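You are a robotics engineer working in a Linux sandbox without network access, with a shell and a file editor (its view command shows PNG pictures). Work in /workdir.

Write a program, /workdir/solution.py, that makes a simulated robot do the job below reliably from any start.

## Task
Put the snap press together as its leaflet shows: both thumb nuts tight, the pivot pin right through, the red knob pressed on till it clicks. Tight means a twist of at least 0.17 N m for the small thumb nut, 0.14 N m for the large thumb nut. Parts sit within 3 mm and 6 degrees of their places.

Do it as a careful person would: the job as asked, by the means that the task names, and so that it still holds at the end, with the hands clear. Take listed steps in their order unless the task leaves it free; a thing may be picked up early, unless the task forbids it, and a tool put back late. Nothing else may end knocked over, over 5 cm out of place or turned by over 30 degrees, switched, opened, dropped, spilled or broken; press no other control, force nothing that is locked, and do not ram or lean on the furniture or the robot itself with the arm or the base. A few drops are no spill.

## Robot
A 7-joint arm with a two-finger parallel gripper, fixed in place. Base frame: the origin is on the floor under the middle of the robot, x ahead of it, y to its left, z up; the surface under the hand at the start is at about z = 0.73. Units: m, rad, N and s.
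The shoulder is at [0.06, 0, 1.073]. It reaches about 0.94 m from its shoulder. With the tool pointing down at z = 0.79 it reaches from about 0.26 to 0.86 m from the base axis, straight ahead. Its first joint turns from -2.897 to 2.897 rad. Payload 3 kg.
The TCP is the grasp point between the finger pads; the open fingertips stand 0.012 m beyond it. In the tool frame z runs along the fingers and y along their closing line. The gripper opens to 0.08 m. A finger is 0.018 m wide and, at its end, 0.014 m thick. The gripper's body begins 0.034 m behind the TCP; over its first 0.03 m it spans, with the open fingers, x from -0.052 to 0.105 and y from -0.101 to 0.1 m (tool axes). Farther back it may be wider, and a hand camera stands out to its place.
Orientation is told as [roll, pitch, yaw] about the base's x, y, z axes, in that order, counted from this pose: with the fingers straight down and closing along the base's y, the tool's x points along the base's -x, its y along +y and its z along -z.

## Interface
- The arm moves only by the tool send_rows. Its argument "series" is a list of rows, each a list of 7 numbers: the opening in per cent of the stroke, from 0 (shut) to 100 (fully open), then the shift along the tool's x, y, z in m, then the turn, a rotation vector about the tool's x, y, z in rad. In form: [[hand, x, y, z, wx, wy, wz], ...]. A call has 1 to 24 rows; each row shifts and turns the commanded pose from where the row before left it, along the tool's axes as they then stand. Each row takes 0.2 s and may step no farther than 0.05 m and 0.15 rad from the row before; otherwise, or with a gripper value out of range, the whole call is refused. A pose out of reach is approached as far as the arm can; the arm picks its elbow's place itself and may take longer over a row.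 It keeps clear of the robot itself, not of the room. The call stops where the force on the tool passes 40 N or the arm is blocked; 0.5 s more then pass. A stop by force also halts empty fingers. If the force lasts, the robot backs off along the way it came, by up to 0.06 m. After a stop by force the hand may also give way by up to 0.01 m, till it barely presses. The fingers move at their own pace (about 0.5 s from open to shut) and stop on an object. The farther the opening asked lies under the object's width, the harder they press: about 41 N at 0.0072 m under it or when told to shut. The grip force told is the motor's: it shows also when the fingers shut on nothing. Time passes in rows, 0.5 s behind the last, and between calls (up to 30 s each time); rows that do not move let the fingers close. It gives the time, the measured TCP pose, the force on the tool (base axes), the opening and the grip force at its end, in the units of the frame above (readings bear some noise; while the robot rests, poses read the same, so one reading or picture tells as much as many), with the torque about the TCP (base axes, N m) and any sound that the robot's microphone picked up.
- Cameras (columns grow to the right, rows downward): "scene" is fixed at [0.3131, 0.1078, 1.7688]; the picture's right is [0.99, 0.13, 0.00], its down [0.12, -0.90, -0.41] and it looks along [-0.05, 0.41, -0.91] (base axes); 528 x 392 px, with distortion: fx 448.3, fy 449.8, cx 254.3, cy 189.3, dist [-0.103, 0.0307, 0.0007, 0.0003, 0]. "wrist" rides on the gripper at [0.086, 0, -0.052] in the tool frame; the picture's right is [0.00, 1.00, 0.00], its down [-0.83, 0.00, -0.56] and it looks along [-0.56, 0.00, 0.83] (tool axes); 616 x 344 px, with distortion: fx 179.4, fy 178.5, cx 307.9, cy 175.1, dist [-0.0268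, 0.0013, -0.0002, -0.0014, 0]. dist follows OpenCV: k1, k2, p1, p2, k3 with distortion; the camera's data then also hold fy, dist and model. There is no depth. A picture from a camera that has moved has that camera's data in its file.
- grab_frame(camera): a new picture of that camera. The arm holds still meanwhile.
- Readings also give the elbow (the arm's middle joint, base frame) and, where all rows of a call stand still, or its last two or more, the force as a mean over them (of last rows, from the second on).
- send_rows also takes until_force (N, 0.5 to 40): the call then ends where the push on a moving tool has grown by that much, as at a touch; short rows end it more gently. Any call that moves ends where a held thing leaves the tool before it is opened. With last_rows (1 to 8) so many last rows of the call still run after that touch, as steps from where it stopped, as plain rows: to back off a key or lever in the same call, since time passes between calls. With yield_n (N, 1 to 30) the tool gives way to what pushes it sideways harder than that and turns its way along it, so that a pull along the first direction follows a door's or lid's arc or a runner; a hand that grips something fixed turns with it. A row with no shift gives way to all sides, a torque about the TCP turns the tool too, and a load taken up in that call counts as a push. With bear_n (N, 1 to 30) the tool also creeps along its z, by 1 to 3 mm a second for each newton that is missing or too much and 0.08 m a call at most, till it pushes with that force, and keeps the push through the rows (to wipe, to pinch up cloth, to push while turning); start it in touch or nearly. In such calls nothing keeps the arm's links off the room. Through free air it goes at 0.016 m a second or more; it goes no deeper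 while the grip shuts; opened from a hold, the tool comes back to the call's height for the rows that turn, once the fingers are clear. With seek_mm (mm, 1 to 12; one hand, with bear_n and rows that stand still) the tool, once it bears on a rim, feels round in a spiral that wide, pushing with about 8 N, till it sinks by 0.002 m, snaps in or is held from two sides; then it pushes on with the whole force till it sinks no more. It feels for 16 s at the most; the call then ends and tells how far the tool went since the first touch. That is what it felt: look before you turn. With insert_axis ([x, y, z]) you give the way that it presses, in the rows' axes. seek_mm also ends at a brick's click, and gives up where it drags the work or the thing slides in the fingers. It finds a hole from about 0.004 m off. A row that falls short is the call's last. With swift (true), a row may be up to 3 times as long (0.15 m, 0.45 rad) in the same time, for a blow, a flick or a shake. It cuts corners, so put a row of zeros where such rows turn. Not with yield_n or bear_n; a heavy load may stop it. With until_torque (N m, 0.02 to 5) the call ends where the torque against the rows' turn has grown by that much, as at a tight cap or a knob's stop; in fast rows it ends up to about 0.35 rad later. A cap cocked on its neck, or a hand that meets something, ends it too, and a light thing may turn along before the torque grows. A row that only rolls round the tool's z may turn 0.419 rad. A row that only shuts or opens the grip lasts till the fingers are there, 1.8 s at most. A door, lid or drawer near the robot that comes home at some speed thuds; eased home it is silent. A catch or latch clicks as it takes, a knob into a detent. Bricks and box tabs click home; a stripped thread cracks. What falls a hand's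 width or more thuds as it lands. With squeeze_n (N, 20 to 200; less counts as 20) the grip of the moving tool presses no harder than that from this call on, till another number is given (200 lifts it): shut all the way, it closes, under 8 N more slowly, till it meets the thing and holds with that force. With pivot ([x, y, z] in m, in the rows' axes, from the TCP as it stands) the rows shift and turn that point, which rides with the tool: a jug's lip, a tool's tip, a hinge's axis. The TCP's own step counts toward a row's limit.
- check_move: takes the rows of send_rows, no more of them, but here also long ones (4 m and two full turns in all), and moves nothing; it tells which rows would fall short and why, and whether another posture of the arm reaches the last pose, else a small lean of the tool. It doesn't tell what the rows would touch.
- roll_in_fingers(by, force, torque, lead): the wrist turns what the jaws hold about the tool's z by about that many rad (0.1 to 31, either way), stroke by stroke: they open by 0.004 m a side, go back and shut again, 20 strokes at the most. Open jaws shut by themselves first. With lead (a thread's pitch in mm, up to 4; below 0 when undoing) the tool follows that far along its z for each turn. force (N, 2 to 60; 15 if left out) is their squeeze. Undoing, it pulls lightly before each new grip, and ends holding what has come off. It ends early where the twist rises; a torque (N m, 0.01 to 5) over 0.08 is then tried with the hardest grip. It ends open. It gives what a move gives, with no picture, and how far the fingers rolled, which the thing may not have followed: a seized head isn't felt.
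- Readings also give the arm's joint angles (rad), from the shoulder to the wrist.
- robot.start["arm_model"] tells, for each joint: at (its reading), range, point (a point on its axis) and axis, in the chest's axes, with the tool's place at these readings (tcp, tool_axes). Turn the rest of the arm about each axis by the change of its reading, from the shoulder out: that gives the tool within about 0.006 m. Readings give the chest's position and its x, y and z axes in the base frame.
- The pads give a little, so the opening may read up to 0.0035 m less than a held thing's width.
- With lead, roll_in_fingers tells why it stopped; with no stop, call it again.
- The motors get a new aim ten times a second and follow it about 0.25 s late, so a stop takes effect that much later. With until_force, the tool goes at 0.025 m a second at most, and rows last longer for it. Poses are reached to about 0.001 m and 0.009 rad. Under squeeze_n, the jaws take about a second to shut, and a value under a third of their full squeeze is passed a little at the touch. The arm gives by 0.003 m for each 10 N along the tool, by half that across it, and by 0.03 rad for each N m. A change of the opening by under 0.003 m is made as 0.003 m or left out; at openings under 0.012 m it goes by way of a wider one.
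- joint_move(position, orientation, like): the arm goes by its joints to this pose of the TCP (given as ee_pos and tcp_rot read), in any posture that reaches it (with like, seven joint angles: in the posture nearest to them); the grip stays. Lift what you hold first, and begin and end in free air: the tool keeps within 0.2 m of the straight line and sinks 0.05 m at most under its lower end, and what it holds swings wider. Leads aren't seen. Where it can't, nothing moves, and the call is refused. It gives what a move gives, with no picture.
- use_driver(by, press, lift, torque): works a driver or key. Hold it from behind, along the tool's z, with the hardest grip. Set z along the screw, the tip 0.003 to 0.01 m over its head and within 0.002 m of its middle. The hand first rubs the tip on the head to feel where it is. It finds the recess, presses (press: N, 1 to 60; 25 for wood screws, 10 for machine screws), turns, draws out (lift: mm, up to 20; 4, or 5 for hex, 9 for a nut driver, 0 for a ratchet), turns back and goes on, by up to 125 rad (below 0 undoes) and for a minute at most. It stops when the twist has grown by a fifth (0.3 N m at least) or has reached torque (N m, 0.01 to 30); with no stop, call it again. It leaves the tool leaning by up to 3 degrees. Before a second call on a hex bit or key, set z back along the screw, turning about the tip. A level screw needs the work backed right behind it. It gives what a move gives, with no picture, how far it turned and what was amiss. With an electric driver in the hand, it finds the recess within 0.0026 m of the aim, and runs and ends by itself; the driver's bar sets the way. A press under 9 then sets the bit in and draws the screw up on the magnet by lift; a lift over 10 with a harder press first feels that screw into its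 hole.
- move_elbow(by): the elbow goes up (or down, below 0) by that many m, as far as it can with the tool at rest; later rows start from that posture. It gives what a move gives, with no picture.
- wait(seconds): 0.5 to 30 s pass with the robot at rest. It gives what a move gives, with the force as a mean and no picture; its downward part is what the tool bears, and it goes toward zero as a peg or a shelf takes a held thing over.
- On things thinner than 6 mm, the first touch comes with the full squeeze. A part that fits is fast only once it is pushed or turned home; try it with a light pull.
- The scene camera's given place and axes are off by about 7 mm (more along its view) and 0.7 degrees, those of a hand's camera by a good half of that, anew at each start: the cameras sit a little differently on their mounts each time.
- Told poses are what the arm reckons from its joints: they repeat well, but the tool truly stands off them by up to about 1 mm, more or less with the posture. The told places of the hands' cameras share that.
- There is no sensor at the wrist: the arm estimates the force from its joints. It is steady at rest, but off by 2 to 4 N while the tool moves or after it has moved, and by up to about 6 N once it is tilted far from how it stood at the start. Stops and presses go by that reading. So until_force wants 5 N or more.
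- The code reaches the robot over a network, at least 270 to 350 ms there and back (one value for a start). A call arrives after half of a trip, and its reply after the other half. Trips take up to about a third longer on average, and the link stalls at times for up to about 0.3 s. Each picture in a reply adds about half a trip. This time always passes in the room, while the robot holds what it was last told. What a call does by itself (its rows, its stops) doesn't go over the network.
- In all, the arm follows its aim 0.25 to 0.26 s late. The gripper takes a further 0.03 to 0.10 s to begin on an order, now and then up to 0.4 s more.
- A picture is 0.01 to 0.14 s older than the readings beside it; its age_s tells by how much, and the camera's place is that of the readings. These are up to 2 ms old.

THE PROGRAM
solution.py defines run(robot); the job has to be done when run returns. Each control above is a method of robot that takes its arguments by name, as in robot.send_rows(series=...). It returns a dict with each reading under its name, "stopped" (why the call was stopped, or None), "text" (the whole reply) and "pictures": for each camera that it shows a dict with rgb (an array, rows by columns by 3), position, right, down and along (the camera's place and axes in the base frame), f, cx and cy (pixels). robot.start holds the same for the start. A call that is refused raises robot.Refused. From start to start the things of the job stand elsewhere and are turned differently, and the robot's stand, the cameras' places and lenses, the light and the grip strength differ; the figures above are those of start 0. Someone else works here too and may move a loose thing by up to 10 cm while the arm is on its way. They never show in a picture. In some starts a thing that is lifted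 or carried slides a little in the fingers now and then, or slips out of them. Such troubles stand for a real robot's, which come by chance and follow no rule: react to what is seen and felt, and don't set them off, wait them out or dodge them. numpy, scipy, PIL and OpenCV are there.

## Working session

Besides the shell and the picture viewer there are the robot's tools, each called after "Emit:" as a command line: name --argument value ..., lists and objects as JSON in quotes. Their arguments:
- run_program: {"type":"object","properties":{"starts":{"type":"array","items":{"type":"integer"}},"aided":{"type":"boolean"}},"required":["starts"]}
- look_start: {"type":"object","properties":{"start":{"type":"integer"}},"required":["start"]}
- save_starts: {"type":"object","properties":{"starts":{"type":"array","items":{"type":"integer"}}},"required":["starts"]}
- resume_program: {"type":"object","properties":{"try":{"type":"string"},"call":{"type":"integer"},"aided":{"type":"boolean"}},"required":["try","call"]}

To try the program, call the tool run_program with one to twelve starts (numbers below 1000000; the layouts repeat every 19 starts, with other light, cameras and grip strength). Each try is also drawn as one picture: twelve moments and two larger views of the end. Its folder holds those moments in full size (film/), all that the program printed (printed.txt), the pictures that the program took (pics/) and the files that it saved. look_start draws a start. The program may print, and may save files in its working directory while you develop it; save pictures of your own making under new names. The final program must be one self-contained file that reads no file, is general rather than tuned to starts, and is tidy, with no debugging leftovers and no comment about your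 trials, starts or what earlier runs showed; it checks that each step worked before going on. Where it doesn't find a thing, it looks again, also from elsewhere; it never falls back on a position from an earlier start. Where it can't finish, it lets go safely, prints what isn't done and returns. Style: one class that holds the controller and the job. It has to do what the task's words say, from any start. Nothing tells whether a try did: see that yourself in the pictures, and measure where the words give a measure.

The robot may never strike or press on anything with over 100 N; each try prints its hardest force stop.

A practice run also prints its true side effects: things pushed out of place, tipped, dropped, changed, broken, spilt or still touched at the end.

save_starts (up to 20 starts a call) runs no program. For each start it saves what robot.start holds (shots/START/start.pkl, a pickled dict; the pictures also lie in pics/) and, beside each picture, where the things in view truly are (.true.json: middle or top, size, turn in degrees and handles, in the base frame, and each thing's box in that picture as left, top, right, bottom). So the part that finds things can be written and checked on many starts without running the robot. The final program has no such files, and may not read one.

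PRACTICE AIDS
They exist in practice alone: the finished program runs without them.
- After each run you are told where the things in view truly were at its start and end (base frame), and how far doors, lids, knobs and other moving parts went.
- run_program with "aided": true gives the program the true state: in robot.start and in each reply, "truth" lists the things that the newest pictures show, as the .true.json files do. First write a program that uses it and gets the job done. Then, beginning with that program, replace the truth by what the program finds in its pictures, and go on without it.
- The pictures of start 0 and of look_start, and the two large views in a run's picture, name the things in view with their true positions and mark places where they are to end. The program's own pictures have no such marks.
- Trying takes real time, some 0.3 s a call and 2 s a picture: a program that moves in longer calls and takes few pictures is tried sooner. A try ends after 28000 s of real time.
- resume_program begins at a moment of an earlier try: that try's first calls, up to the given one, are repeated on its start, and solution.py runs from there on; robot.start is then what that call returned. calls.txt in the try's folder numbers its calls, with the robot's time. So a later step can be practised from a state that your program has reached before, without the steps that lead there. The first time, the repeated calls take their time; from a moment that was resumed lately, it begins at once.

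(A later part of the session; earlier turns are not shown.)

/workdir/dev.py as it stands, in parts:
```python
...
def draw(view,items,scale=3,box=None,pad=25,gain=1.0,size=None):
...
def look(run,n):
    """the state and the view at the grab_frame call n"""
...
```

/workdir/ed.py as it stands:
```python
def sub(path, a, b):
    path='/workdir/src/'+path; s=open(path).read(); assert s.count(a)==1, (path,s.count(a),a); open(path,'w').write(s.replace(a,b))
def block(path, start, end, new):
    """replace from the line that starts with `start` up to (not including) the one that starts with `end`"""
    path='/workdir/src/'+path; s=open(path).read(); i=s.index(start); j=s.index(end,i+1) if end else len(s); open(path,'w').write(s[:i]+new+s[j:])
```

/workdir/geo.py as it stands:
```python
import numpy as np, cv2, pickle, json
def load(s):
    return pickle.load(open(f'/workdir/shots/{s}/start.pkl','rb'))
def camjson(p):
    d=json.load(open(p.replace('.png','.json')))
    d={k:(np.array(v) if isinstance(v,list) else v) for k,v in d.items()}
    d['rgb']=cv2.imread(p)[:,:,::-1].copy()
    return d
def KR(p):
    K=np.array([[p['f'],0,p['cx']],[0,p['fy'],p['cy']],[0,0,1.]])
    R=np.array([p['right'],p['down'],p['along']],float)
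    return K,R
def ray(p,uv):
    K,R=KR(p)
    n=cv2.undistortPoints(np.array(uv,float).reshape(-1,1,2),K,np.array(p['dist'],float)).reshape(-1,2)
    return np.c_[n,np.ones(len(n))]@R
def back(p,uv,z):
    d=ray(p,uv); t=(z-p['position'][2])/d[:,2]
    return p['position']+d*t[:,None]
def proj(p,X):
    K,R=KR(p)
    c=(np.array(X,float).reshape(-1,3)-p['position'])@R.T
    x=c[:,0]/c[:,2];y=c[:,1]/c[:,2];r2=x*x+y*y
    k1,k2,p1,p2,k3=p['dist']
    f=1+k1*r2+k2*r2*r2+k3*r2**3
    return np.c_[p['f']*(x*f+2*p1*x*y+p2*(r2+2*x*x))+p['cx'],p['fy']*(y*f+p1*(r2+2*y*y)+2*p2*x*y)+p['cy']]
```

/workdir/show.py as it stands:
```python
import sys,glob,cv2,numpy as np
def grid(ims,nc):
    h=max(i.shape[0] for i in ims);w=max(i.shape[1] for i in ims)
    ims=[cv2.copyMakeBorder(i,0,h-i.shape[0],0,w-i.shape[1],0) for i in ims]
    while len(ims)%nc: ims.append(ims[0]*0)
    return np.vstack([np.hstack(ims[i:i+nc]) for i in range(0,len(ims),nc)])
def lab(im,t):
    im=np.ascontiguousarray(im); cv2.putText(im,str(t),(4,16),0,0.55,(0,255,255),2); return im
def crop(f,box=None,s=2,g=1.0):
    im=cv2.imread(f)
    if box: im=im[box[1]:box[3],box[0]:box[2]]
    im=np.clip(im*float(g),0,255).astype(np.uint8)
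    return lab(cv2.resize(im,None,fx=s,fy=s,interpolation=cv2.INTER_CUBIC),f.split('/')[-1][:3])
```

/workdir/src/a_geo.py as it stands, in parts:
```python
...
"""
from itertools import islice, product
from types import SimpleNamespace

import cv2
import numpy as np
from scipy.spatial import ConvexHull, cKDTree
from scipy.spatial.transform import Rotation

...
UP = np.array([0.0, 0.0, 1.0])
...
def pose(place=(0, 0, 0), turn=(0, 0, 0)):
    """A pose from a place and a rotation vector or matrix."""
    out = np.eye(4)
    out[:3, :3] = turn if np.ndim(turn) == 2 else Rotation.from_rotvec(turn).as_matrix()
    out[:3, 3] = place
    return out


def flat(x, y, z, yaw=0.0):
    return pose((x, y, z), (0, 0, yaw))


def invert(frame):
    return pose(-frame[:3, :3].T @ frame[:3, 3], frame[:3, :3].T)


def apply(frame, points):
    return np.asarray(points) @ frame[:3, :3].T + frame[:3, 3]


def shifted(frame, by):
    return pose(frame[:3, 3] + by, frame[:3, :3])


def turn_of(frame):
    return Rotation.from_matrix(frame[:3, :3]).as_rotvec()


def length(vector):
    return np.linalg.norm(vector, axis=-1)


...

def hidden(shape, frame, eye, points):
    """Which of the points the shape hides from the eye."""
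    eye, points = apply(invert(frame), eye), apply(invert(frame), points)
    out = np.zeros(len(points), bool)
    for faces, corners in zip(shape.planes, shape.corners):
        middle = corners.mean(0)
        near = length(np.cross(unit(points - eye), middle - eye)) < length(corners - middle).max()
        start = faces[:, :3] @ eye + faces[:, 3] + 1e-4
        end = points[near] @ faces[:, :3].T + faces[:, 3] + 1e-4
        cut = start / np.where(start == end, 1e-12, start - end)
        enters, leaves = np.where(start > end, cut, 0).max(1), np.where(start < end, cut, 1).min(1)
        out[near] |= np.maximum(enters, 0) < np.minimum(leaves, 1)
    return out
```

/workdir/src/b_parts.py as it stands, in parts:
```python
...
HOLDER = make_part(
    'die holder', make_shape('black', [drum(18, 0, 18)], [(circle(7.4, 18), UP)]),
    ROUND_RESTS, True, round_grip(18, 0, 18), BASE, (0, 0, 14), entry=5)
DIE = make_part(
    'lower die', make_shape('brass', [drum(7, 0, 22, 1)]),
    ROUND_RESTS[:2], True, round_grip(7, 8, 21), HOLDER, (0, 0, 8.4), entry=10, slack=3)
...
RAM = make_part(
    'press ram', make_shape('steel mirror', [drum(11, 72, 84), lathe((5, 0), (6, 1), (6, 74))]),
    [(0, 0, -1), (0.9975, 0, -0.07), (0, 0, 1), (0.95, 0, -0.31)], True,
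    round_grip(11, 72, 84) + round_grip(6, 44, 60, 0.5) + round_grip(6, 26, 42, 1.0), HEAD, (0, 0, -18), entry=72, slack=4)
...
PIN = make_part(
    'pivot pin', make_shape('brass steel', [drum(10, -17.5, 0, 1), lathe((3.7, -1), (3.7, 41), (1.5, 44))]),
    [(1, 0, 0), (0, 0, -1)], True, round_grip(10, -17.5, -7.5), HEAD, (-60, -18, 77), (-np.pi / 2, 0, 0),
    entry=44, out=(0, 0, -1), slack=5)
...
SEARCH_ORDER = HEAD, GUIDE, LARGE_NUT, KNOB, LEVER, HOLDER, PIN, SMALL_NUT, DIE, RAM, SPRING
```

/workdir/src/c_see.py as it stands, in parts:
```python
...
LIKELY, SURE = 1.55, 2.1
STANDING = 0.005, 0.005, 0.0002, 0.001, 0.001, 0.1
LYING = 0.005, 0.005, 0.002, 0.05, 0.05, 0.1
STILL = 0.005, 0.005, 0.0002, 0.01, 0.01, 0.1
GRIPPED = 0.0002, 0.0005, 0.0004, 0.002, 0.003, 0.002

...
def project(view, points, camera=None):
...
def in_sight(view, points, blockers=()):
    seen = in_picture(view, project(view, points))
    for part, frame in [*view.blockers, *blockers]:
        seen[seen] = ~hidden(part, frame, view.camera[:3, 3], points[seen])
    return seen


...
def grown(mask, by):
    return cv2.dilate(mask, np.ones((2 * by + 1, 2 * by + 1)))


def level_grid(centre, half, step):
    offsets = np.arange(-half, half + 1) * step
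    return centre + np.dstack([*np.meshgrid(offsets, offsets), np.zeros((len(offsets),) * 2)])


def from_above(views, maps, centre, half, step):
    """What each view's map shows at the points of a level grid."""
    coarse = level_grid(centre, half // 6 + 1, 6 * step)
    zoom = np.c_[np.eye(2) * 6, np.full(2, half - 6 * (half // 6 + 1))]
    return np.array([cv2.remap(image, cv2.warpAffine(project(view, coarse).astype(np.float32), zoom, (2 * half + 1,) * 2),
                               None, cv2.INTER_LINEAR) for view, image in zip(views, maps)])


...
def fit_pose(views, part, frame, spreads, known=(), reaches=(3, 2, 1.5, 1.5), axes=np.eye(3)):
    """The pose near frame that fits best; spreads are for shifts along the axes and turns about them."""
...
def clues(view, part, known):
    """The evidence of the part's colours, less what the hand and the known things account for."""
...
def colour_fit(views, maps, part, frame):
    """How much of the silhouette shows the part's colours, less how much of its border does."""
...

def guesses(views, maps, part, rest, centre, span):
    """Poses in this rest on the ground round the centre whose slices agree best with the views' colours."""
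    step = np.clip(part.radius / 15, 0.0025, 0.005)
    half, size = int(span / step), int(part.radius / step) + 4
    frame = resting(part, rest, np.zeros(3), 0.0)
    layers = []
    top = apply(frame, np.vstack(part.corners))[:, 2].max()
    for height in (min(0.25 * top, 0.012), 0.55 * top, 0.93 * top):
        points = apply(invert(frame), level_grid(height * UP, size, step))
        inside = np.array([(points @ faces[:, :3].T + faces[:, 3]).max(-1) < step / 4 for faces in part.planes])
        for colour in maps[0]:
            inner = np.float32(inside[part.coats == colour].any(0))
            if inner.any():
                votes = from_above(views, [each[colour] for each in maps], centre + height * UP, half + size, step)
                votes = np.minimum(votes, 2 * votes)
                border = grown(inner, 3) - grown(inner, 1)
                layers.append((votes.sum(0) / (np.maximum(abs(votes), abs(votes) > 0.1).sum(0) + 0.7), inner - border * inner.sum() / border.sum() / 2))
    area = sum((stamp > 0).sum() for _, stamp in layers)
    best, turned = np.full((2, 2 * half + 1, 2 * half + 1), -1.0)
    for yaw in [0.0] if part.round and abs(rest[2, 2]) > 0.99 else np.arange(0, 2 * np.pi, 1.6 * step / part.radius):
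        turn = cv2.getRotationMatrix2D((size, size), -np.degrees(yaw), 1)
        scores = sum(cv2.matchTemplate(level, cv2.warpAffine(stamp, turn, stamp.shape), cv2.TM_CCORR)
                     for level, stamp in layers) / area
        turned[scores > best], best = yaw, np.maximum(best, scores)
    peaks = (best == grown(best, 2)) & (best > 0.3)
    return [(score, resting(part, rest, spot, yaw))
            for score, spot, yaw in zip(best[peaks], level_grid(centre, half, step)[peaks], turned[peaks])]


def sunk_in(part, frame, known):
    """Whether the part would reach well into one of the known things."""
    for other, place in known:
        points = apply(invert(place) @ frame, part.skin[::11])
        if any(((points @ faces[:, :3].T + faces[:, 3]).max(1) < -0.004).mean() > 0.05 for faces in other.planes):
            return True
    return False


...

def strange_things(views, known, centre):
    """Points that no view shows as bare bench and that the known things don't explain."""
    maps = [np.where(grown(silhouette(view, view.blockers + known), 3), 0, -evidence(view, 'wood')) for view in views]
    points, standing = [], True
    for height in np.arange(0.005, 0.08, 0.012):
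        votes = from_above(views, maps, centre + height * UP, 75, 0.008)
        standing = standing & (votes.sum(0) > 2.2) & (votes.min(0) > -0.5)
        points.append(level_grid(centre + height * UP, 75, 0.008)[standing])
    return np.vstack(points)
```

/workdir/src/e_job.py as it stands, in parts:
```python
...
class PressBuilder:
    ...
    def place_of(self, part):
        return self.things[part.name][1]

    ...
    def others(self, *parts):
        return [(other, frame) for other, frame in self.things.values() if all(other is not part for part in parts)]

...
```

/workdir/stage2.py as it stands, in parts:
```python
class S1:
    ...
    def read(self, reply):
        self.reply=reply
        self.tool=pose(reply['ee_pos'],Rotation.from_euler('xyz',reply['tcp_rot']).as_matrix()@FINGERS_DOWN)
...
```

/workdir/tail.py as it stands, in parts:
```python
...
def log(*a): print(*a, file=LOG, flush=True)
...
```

View /workdir/v/a.png

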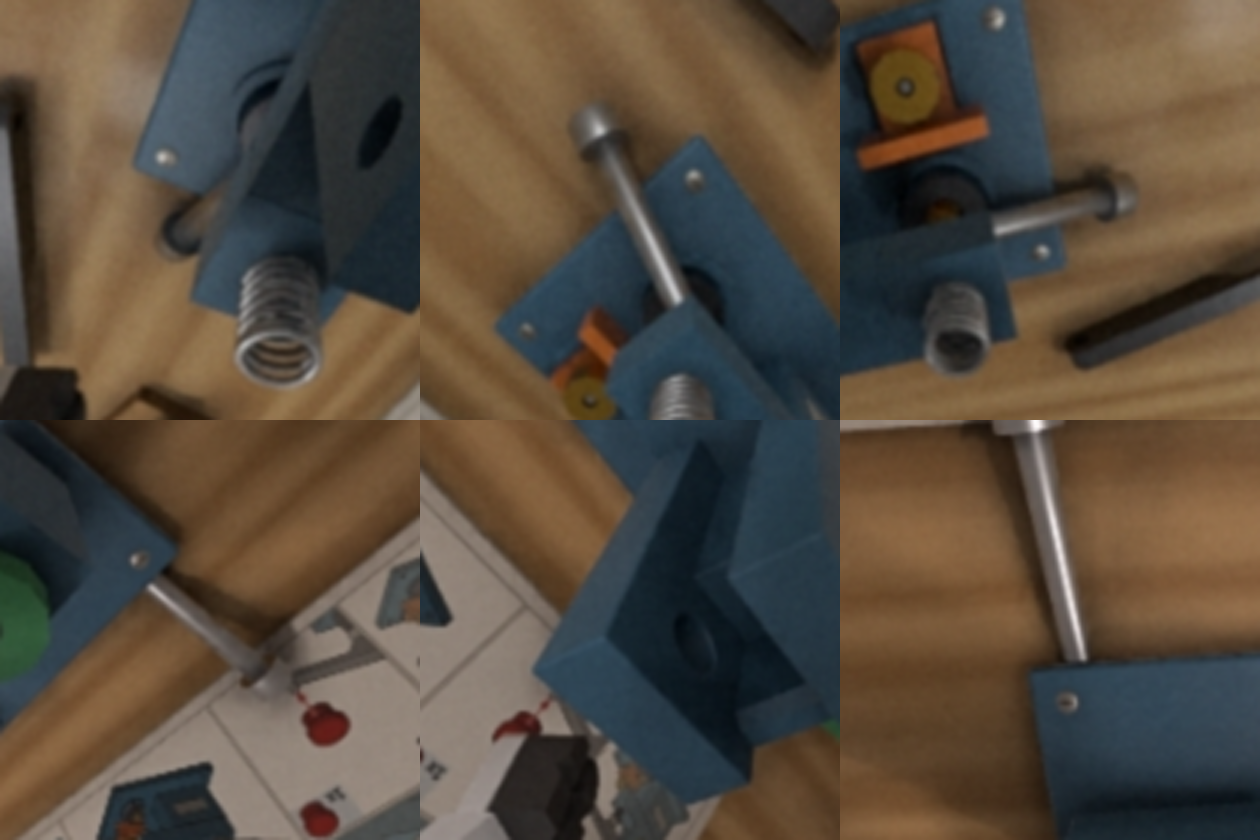

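```bash
cd /workdir && cat > t11.py <<'EOF'
exec(open('dev.py').read())
import re
ims=[]
for run in ('017_start19','017_start21','017_start22','017_start23','017_start24','017_start28'):
    L=open(f'runs/{run}/log.txt').read()
    ns=sorted(int(f[-8:-4]) for f in glob.glob(f'runs/{run}/look_*.pkl'))
    for part in (HOLDER,DIE):
        k=int(re.findall(rf'== fit {part.name} state (\d+)',L)[0])
        for n in [n for n in ns if n>k][:2]:
            me,v=look(run,n)
            c=project(v,apply(me.place_of(part),part.middle)).astype(int);h=32 if part is HOLDER else 20
            im=v.image[c[1]-h:c[1]+h,c[0]-h:c[0]+h,::-1]
            im=np.clip(im*(3 if part is HOLDER else 1.3),0,255).astype(np.uint8)
            ims.append(cv2.resize(im,(200,200),interpolation=cv2.INTER_CUBIC))
cv2.imwrite('v/a.png',grid(ims,8))
EOF
python3 t11.py
```

```text
(no output)
```

View /workdir/v/a.png

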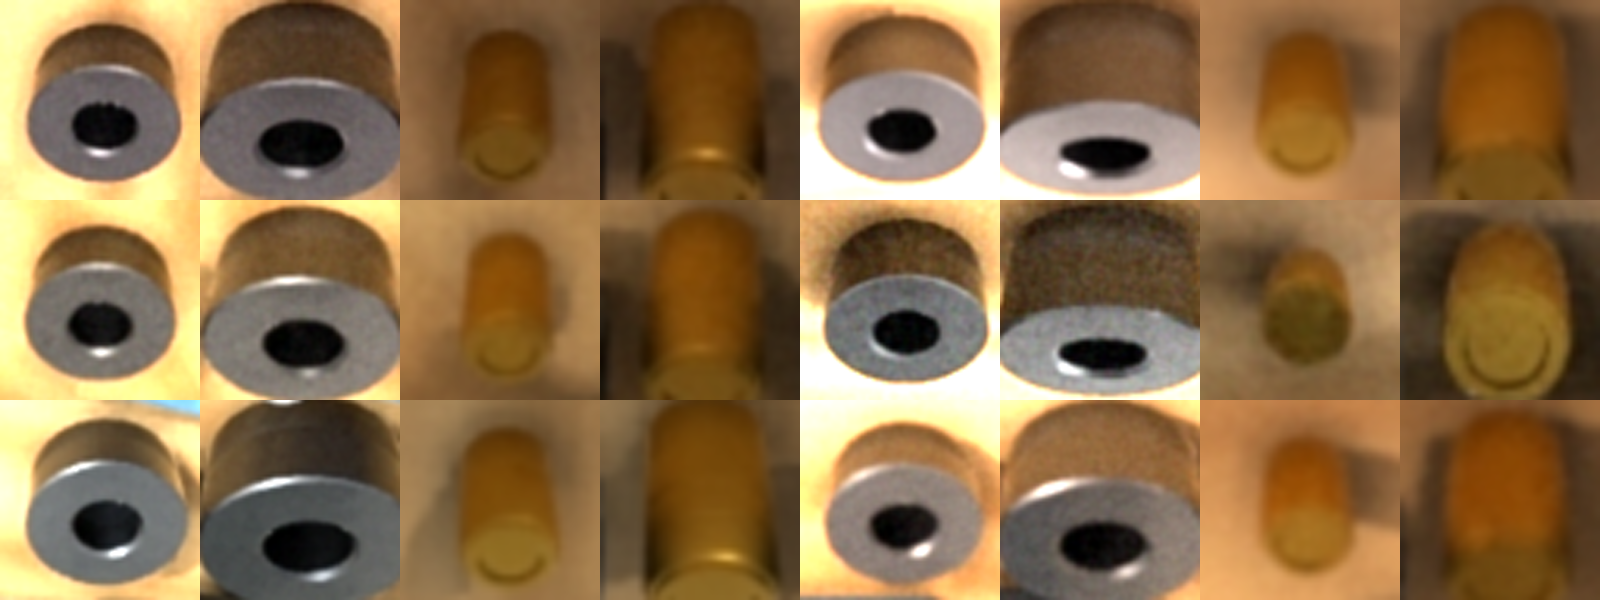

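```bash
cd /workdir && rm -rf src_old && cp -r src src_old && python3 - <<'EOF'
exec(open('ed.py').read())
sub('a_geo.py',"import numpy as np\n","import numpy as np\nfrom scipy.ndimage import map_coordinates\n")
sub('a_geo.py','''def hidden(shape, frame, eye, points):''','''def outside_by(shape, points):
    """For each solid of the shape, about how far the points (shape's frame) lie outside it."""
    return np.array([(points @ faces[:, :3].T + faces[:, 3]).max(-1) for faces in shape.planes])


def hidden(shape, frame, eye, points):''')
sub('c_see.py',"inside = np.array([(points @ faces[:, :3].T + faces[:, 3]).max(-1) < step / 4 for faces in part.planes])","inside = outside_by(part, points) < step / 4")
sub('c_see.py','''                votes = np.minimum(votes, 2 * votes)
                border = grown(inner, 3) - grown(inner, 1)
                layers.append((votes.sum(0) / (np.maximum(abs(votes), abs(votes) > 0.1).sum(0) + 0.7), inner - border * inner.sum() / border.sum() / 2))
''','''                border = grown(inner, 3) - grown(inner, 1)
                layers.append((agreement(votes), inner - border * inner.sum() / border.sum() / 2))
''')
sub('c_see.py','''def guesses(views''','''def agreement(votes):
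    """The common verdict of the views' votes; a vote against counts twice."""
    votes = np.minimum(votes, 2 * votes)
    return votes.sum(0) / (np.maximum(abs(votes), abs(votes) > 0.1).sum(0) + 0.7)


def guesses(views''')
sub('c_see.py',"STILL = ","ASKEW = 0.004, 0.004, 0.004, 0.15, 0.15, 0.15\nSTILL = ")
block('c_see.py','def sunk_in(','def strange_things(','''def colour_volume(views, maps, part, known, centre, half, step):
    """How well the views agree that each cell (height, y, x) over the ground shows one of the part's colours."""
    maps = [np.max(list(each.values()), 0) for each in maps]
    volume = np.float32([agreement(from_above(views, maps, centre + height * UP, half, step))
                         for height in np.arange(0, 0.2, step)])
    likely = volume > 0.15
    points, votes = centre + (np.argwhere(likely)[:, ::-1] - [half, half, 0]) * step, []
    for view, clue in zip(views, maps):
        clue = np.minimum(clue, np.max(list(clues(view, part, []).values()), 0))
        votes.append(map_coordinates(clue, project(view, points).T[::-1], order=1) * in_sight(view, points, known))
    volume[likely] = agreement(np.array(votes))
    return np.maximum(volume, -0.5)


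def stray_guesses(views, maps, part, known, centre, span):
    """Poses at any tilt and height in which the part fills the space that shows its colours, found by hill climbing."""
    step, random = 0.003, np.random.default_rng(0)
    half = int(span / step)
    volume = colour_volume(views, maps, part, known, centre, half, step)
    corners = np.vstack(part.corners)
    probes = random.uniform(corners.min(0) - 0.008, corners.max(0) + 0.008, (5000, 3))
    outside = outside_by(part, probes).min(0)
    inner, outer = probes[outside < -0.001][:90] - part.middle, probes[abs(outside - 0.006) < 0.002][:70] - part.middle
    arms = np.sqrt((inner ** 2).sum(1).mean() - (inner ** 2).mean(0))

    def rate(turns, cells):
        points = (turns.as_matrix() @ np.vstack([inner, outer]).T / step + cells[..., None]).transpose(1, 0, 2)
        shown = map_coordinates(volume, points[::-1], order=1, cval=-1)
        return shown[:, :len(inner)].mean(1) - np.maximum(shown[:, len(inner):], 0).mean(1) / 2

    seeds = np.argwhere(volume >= min(0.4, volume.max()))[:, ::-1]
    turns = Rotation.from_quat(random.normal(size=(12000, 4)))
    cells = random.choice(seeds, len(turns)) - turns.apply(random.choice(inner, len(turns))) / step
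    scores = rate(turns, cells)
    for stride in np.geomspace(0.004, 0.0008, 50):
        kept = np.argsort(-scores)[:max(300, int(0.87 * len(scores)))]
        turns, cells, scores = turns[kept], cells[kept], scores[kept]
        turned = turns * Rotation.from_rotvec(random.normal(size=cells.shape) * stride / arms)
        moved = cells + random.normal(size=cells.shape) * stride / step
        rated = rate(turned, moved)
        better = rated > scores
        turns[better], cells[better], scores[better] = turned[better], moved[better], rated[better]
    options = []
    for i in np.argsort(-scores):
        middle = pose(centre + (cells[i] - [half, half, 0]) * step, turns[i].as_matrix())
        if all(length((middle - other)[:3, 2:].T) @ [2, 150] > 1 for _, other in options):
            options += [(scores[i], middle @ pose(turn=(flip, 0, 0))) for flip in (0, np.pi)]
    return [(score, middle @ pose(-part.middle)) for score, middle in options]


def sunk_in(part, frame, known):
    """Whether the part would reach well into one of the known things."""
    return any((outside_by(other, apply(invert(place) @ frame, part.skin[::11])) < -0.004).mean(1).max() > 0.05
               for other, place in known)


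def judge(views, maps, part, known, score, frame, spreads):
    """Fits a guess to the views that show it best; gives its merit and the fitted pose."""
    middle, skin = apply(frame, part.middle), apply(frame, part.skin[::23])
    order = np.argsort([length(view.camera[:3, 3] - middle) - in_sight(view, skin, known).mean() for view in views])[:4]
    views, maps = [views[i] for i in order], [maps[i] for i in order]
    frame, support = fit_pose(views, part, frame, spreads, known, (6, 5, 4, 3, 2, 1.5) if part.radius > 0.04 else (2, 2, 1.5))
    return score + 1.5 * support + 0.5 * colour_fit(views, maps, part, frame) - 0.1 * (spreads is not STANDING), frame


def search(views, part, known, areas, enough=SURE):
    """The merit of the likeliest pose of the part at rest on these (centre, span) areas, and that pose."""
    maps = [clues(view, part, known) for view in views]
    best = 0.0, None
    for number, rest in enumerate(part.rests):
        options = [(score - 0.4 * length(frame[:3, 3] - areas[0][0]), frame) for area in areas
                   for score, frame in guesses(views, maps, part, rest, *area)]
        options.sort(key=lambda option: -option[0])
        for score, frame in islice((option for option in options if not sunk_in(part, option[1], known)), 6):
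            middle = apply(frame, part.middle)
            for yaw in [0] if part.round and abs(rest[2, 2]) > 0.99 else [0, np.pi]:
                start = flat(*middle, yaw) @ shifted(frame, -middle)
                best = max(best, judge(views, maps, part, known, score, start, LYING if number else STANDING), key=first)
            if best[0] > enough:
                return best
    return best


def rummage(views, part, known, centre, span):
    """Like search, for a part that may lean on other things or lie on top of them."""
    maps = [clues(view, part, known) for view in views]
    options = (option for option in stray_guesses(views, maps, part, known, centre, span) if not sunk_in(part, option[1], known))
    return max([(0.0, None)] + [judge(views, maps, part, known, *option, ASKEW) for option in islice(options, 10)], key=first)


''')
sub('a_geo.py',"from itertools import islice, product\n","from itertools import islice, product\nfrom operator import itemgetter\n")
sub('c_see.py',"GREYS = ","first = itemgetter(0)\nGREYS = ")
sub('b_parts.py',"[(0, 0, -1), (0.9975, 0, -0.07), (0, 0, 1), (0.95, 0, -0.31)]","[(0, 0, -1), (0.9975, 0, -0.07), (0, 0, 1)]")
EOF
cat > t11.py <<'EOF'
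exec(open('dev.py').read())
ims=[]
for run,ns,p,span in (('017_start20',(591,594,597),(0.663,-0.059,0.757),.2),('017_start20',(601,604,607,610,613,616,619,622,625),(0.663,-0.059,0.757),.46),('017_start19',(873,876,879),(0.481,0.715,0.748),.2),('017_start19',(4,7,10,13,16,19,22,25,28),(0.481,0.715,0.748),.46)):
    L=[look(run,n) for n in ns];me=L[0][0];views=[v for _,v in L]
    if ns[0]==4:
        me=look(run,38)[0]
        for v in views: v.camera=v.tool@me.mount
    known=me.others(RAM);c=np.append(np.array(p)[:2]+[.03,-.02],me.ground)
    t=time.time();m0,F0=search(views,RAM,known,[(c,span)],9);t1=time.time()
    m,F=rummage(views,RAM,known,c,span)
    print(run,len(ns),'rest',round(m0,2),f'{t1-t:.1f}s free',round(m,2),(apply(F,RAM.middle)-p)*1000,np.degrees(np.arccos(F[2,2])).round(),f'{time.time()-t1:.1f}s')
    order=np.argsort([length(v.camera[:3,3]-p)-in_sight(v,apply(F,RAM.skin[::23]),known).mean() for v in views])[:3]
    ims+=[draw(views[i],[(RAM,F)],size=260) for i in order]
cv2.imwrite('v/a.png',grid(ims,6))
EOF
python3 t11.py
```

```text
017_start20 3 rest 1.19 2.1s free 1.35 [146.96 -97.19   1.26] 58.0 4.2s
017_start20 9 rest 1.38 3.6s free 1.56 [ 152.7  -103.34    4.8 ] 127.0 16.3s
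017_start19 3 rest 1.56 1.4s free 1.77 [ 0.23  0.76 -2.72] 70.0 4.2s
017_start19 9 rest 1.82 4.3s free 1.19 [-421.56  176.96   -1.47] 106.0 25.1s
```

```bash
cd /workdir && cat > t12.py <<'EOF'
exec(open('dev.py').read())
ims=[]
for run,ns,p,span in (('017_start20',(591,594,597,610,613,616),(0.663,-0.059,0.757),.2),('017_start19',(873,879,13,16,19,22),(0.481,0.715,0.748),.2)):
    for n in ns:
        me,v=look(run,n)
        if n<30: me=look(run,38)[0];v.camera=v.tool@me.mount
        known=me.others(RAM)
        c=project(v,np.array(p)).astype(int);c=np.clip(c,66,[549,277]);s=np.s_[c[1]-65:c[1]+65,c[0]-65:c[0]+65]
        cl=np.max(list(clues(v,RAM,known).values()),0)[s]
        a=cv2.resize(v.image[s][...,::-1].astype(np.uint8),None,fx=2,fy=2,interpolation=cv2.INTER_CUBIC)
        b=cv2.resize(np.dstack([cl*127+128]*3).astype(np.uint8),None,fx=2,fy=2,interpolation=cv2.INTER_NEAREST)
        ims.append(np.vstack([a,b]))
cv2.imwrite('v/a.png',grid(ims,6))
EOF
python3 t12.py
```

```text
(no output)
```

View /workdir/v/a.png

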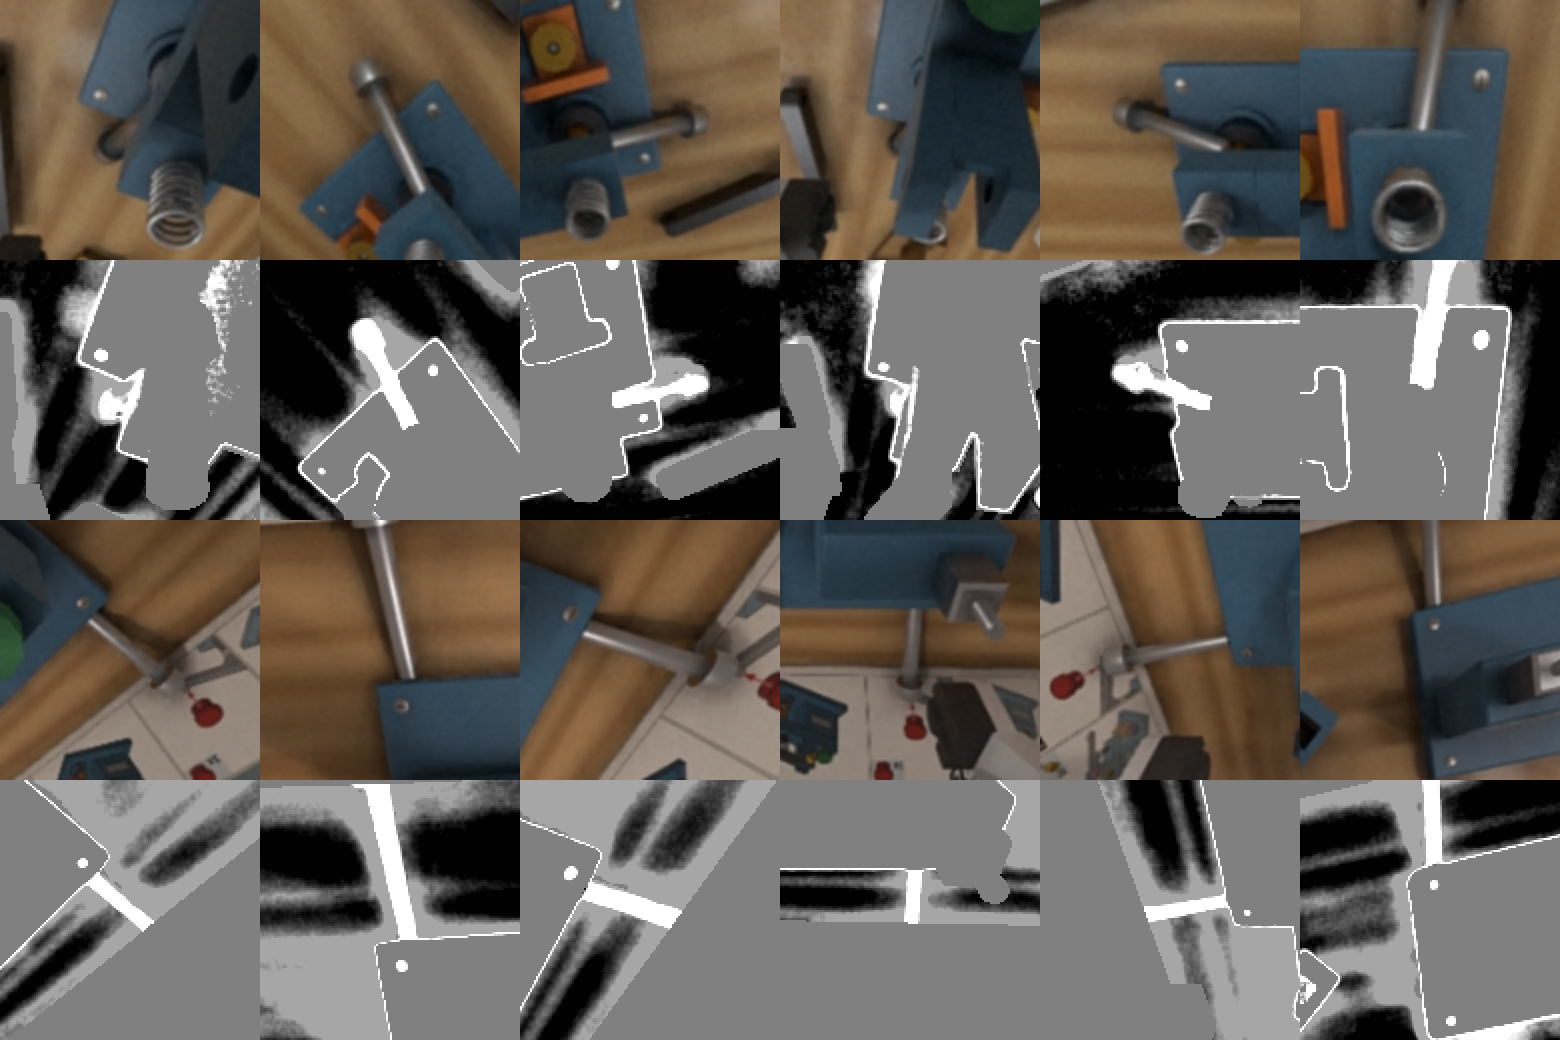

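```bash
cd /workdir && cat > t13.py <<'EOF'
exec(open('dev.py').read())
ims=[]
for run,ns,p,span in (('017_start20',(591,594,597),(0.663,-0.059,0.757),.2),('017_start20',(601,604,607,610,613,616,619,622,625),(0.663,-0.059,0.757),.3),('017_start19',(4,7,10,13,16,19,22,25,28),(0.481,0.715,0.748),.3)):
    L=[look(run,n) for n in ns];me=L[0][0];views=[v for _,v in L]
    if ns[0]==4:
        me=look(run,38)[0]
        for v in views: v.camera=v.tool@me.mount
    known=me.others(RAM);c=np.append(np.array(p)[:2]+[.03,-.02],me.ground)
    maps=[clues(v,RAM,known) for v in views]
    V=colour_volume(views,maps,RAM,known,c,int(span/.003),.003)
    ims.append(cv2.resize(cv2.applyColorMap(np.clip(V[:25].max(0)[::-1]*255,0,255).astype(np.uint8),cv2.COLORMAP_JET),(500,500)))
    print(run,(V>.4).sum(),(V>.6).sum())
    for s,F in stray_guesses(views,maps,RAM,known,c,span)[:16:2]:
        print('   ',round(s,2),((apply(F,RAM.middle)-p)*1000).round(),np.degrees(np.arccos(F[2,2])).round(),sunk_in(RAM,F,known))
cv2.imwrite('v/a.png',grid(ims,3))
EOF
python3 t13.py
```

```text
017_start20 44090 7298
    0.6 [ 165. -116.    6.] 128.0 False
    0.59 [ 194. -131.  -19.] 86.0 False
    0.58 [ 160. -102.   15.] 162.0 False
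    0.58 [153. -95.  -1.] 120.0 False
    0.58 [ 155. -101.   12.] 148.0 False
    0.57 [ 187. -122.   23.] 121.0 False
    0.57 [ 190. -134.  -16.] 76.0 False
    0.57 [ 181. -130.   15.] 162.0 False
017_start20 107457 10026
    0.61 [ 180. -132.   15.] 162.0 False
    0.58 [ 194. -137.   19.] 153.0 False
    0.58 [ 177. -127.   17.] 23.0 False
    0.58 [ 188. -135.   12.] 40.0 False
    0.58 [ 224. -155.   17.] 98.0 False
    0.57 [ 176. -125.   13.] 157.0 False
    0.57 [ 182. -132.   13.] 143.0 False
    0.57 [ 218. -154.   12.] 87.0 False
017_start19 104374 14934
    0.61 [-244.  271.   71.] 144.0 False
    0.59 [-232.  272.   76.] 130.0 False
    0.55 [-238.  265.   74.] 136.0 False
    0.55 [-261.  243.   71.] 126.0 False
    0.55 [-229.  273.   61.] 98.0 False
    0.54 [-244.  272.   58.] 35.0 False
    0.54 [-124.  240.   88.] 110.0 False
    0.53 [-153.  154.  120.] 115.0 False
```

View /workdir/v/a.png

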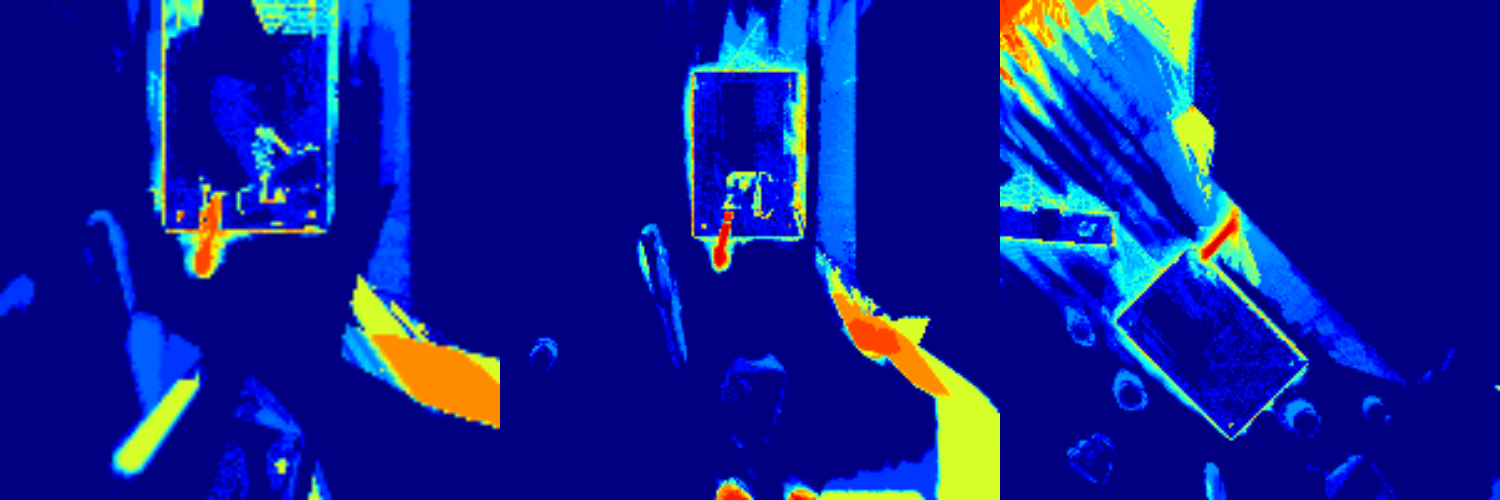

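```bash
cd /workdir && python3 - <<'EOF'
exec(open('ed.py').read())
sub('a_geo.py',"from scipy.ndimage import map_coordinates\n","from scipy.ndimage import gaussian_filter, map_coordinates, maximum_filter\n")
block('c_see.py','def colour_volume(','def sunk_in(','''def colour_volume(views, maps, part, known, centre, half):
    """How well the views agree that each cell (x, y, z) over the ground shows one of the part's colours."""
    maps = [np.max(list(each.values()), 0) for each in maps]
    volume = np.float32([agreement(from_above(views, maps, centre + height * UP, half, CELL))
                         for height in np.arange(0, 0.2, CELL)]).T
    likely = volume > 0.15
    points, votes = centre + (np.argwhere(likely) - [half, half, 0]) * CELL, []
    for view, clue in zip(views, maps):
        clue = np.minimum(clue, np.max(list(clues(view, part, []).values()), 0))
        votes.append(map_coordinates(clue, project(view, points).T[::-1], order=1) * in_sight(view, points, known))
    volume[likely] = agreement(np.array(votes))
    return np.maximum(volume * abs(volume), -0.2)


def climb(volume, part, seed):
    """Moves the part about from the seed, a cell, till it fills the volume best; gives the score and its middle's pose."""
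    random, corners = np.random.default_rng(0), np.vstack(part.corners)
    probes = random.uniform(corners.min(0) - 0.008, corners.max(0) + 0.008, (5000, 3))
    outside, probes = outside_by(part, probes).min(0), (probes - part.middle) / CELL
    inner, outer = probes[outside < -0.001][:90], probes[abs(outside - 0.006) < 0.002][:70]
    arms = np.sqrt((inner ** 2).sum(1).mean() - (inner ** 2).mean(0))

    def rate(turns, cells):
        points = turns.as_matrix() @ np.vstack([inner, outer]).T + cells[..., None]
        shown = map_coordinates(volume, points.transpose(1, 0, 2), order=1, cval=-0.5)
        return shown[:, :len(inner)].mean(1) - 0.7 * np.maximum(shown[:, len(inner):], 0).mean(1)

    turns = Rotation.from_quat(random.normal(size=(1500, 4)))
    cells = seed - turns.apply(random.choice(inner, len(turns)))
    scores = rate(turns, cells)
    for stride in np.geomspace(1.2, 0.2, 70):
        kept = np.argsort(-scores)[:max(40, int(0.88 * len(scores)))]
        turns, cells, scores = turns[kept], cells[kept], scores[kept]
        turned = turns * Rotation.from_rotvec(random.normal(size=cells.shape) * stride / arms)
        moved = cells + random.normal(size=cells.shape) * stride
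        rated = rate(turned, moved)
        better = rated > scores
        turns[better], cells[better], scores[better] = turned[better], moved[better], rated[better]
    return scores.max(), pose(cells[scores.argmax()] * CELL, turns[scores.argmax()].as_matrix())


def stray_guesses(views, maps, part, known, centre, span):
    """Poses at any tilt and height that agree with the views' colours, each also turned over; the best come first."""
    half = int(span / CELL)
    volume = colour_volume(views, maps, part, known, centre, half)
    contrast = gaussian_filter(np.maximum(volume, 0), 1.3) - gaussian_filter(np.maximum(volume, 0), 5)
    peaks = (contrast == maximum_filter(contrast, 11)) & (contrast > 0.02)
    climbs = sorted((climb(volume, part, seed) for seed in np.argwhere(peaks)[np.argsort(-contrast[peaks])[:10]]), key=first)
    flips = product([0, np.pi], [0] if part.round else np.arange(4) * np.pi / 2)
    flips = [pose(turn=(0, over, 0)) @ pose(turn=(roll, 0, 0)) @ pose(-part.middle) for over, roll in flips]
    return [(np.sqrt(score), shifted(middle, centre - np.array([half, half, 0]) * CELL) @ flip)
            for score, middle in climbs[::-1] if score > 0 for flip in flips]


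''')
sub('c_see.py',"for option in islice(options, 10)]","for option in islice(options, 10 if part.round else 24)]")
sub('c_see.py',"GRIPPED = ","CELL = 0.003\nGRIPPED = ")
EOF
python3 t11.py
```

```text
017_start20 3 rest 1.19 1.9s free 1.96 [-0.14  2.22 -1.59] 113.0 4.6s
017_start20 9 rest 1.38 4.2s free 1.96 [-3.34  2.06  1.1 ] 117.0 18.9s
017_start19 3 rest 1.56 2.4s free 1.91 [ 0.25  0.75 -2.71] 70.0 5.7s
017_start19 9 rest 1.82 4.0s free 2.15 [ 0.36 -0.23 -1.35] 73.0 27.7s
```

View /workdir/v/a.png

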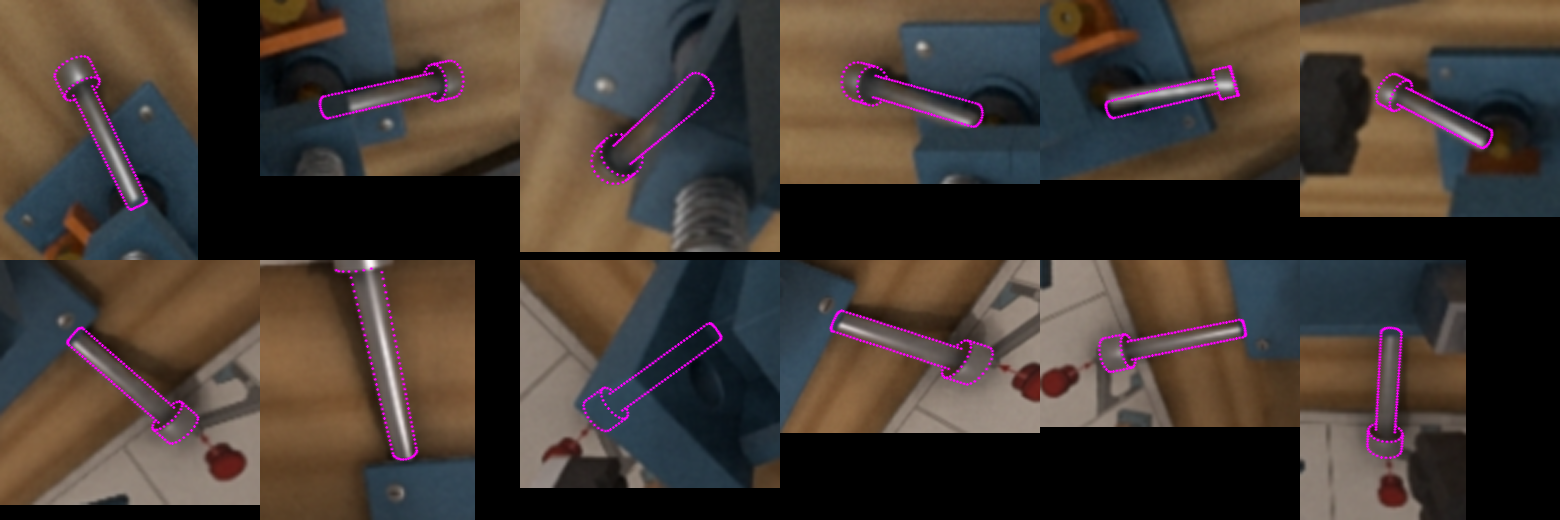

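```bash
cd /workdir && python3 - <<'EOF'
exec(open('ed.py').read())
block('c_see.py','def colour_volume(','def climb(','''def colour_volume(views, maps, part, known, centre, half):
    """How well the views agree that each cell (x, y, z) over the ground shows one of the part's colours."""
    maps = [np.max(list(each.values()), 0) for each in maps]
    strict = [np.minimum(clue, np.max(list(clues(view, part, []).values()), 0)) for view, clue in zip(views, maps)]
    layers = []
    for height in np.arange(0, 0.18, CELL):
        layer = agreement(from_above(views, maps, centre + height * UP, half, CELL))
        points = level_grid(centre + height * UP, half, CELL)[layer > 0.25]
        if len(points):
            votes = [map_coordinates(clue, project(view, points).T[::-1], order=1) * in_sight(view, points, known)
                     for view, clue in zip(views, strict)]
            layer[layer > 0.25] = agreement(np.array(votes))
        layers.append(np.maximum(layer * abs(layer), -0.2))
    return np.float32(layers).T


''')
EOF
cat > t14.py <<'EOF'
exec(open('dev.py').read())
import re
run=sys.argv[1]
L=[look(run,n) for n in (4,7,10,13,16,19,22,25,28)];views=[v for _,v in L]
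ns=sorted(int(f[-8:-4]) for f in glob.glob(f'runs/{run}/look_*.pkl'))
me=look(run,[n for n in ns if n>31][0])[0]
for v in views: v.camera=v.tool@me.mount
for part in SEARCH_ORDER:
    known=me.others(part);T=me.place_of(part);p=apply(T,part.middle);c=np.append(p[:2]+[.03,-.02],me.ground)
    t=time.time();m0,F0=search(views,part,known,[(c,.2),(c+.02*UP,.2)][:1+(part is PIN)],9);t1=time.time()
    m,F=rummage(views,part,known,c,.15)
    f=lambda F: f"{length(apply(F,part.middle)-p)*1000:.1f}mm {np.degrees(np.arccos(np.clip(F[:3,2]@T[:3,2],-1,1))):.0f}/{np.degrees(length(turn_of(invert(T)@F)))*(not part.round):.0f}deg" if F is not None else None
    print(f'{part.name:16s} rest {m0:.2f} {f(F0)} {t1-t:.0f}s | free {m:.2f} {f(F)} {time.time()-t1:.0f}s',flush=True)
EOF
(python3 t14.py 017_start21 > o1.txt 2>&1 & python3 t14.py 017_start24 > o2.txt 2>&1; wait); cat o1.txt o2.txt
```

```text
press head       rest 2.57 0.0mm 0/0deg 3s | free 2.30 0.1mm 0/0deg 11s
hem guide        rest 2.71 0.0mm 0/0deg 1s | free 2.58 0.2mm 1/1deg 4s
large thumb nut  rest 2.89 0.0mm 0/0deg 1s | free 1.95 4.3mm 165/0deg 3s
palm knob        rest 2.95 0.0mm 0/0deg 1s | free 1.69 4.2mm 112/0deg 1s
press lever      rest 2.53 0.0mm 0/0deg 8s | free 2.44 0.1mm 1/1deg 11s
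die holder       rest 2.82 0.0mm 0/0deg 1s | free 1.64 4.2mm 80/0deg 5s
pivot pin        rest 1.95 0.1mm 0/0deg 1s | free 2.01 0.5mm 1/0deg 5s
small thumb nut  rest 2.89 0.0mm 0/0deg 1s | free 1.93 2.4mm 85/0deg 1s
lower die        rest 2.47 0.0mm 0/0deg 0s | free 2.24 0.2mm 179/0deg 2s
press ram        rest 2.35 0.0mm 0/0deg 1s | free 2.09 0.3mm 1/0deg 6s
return spring    rest 2.47 0.3mm 0/0deg 1s | free 2.25 0.6mm 3/0deg 7s
press head       rest 2.55 0.0mm 0/0deg 4s | free 1.53 7.6mm 21/21deg 11s
hem guide        rest 2.91 0.0mm 0/0deg 3s | free 2.00 9.2mm 150/180deg 4s
large thumb nut  rest 2.98 0.0mm 0/0deg 1s | free 2.57 0.0mm 0/0deg 1s
palm knob        rest 2.68 0.0mm 0/0deg 1s | free 2.42 0.1mm 1/0deg 3s
press lever      rest 2.49 0.0mm 0/0deg 7s | free 2.42 0.0mm 1/1deg 11s
die holder       rest 2.89 0.0mm 0/0deg 1s | free 2.60 0.3mm 1/0deg 4s
pivot pin        rest 0.00 None 0s | free 1.32 129.9mm 119/0deg 7s
small thumb nut  rest 2.82 0.0mm 0/0deg 0s | free 1.87 1.9mm 70/0deg 1s
lower die        rest 2.82 0.0mm 0/0deg 0s | free 2.49 0.1mm 179/0deg 2s
press ram        rest 2.44 0.0mm 0/0deg 5s | free 1.80 184.1mm 29/0deg 6s
return spring    rest 2.61 0.1mm 0/0deg 0s | free 2.15 3.3mm 8/0deg 5s
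```

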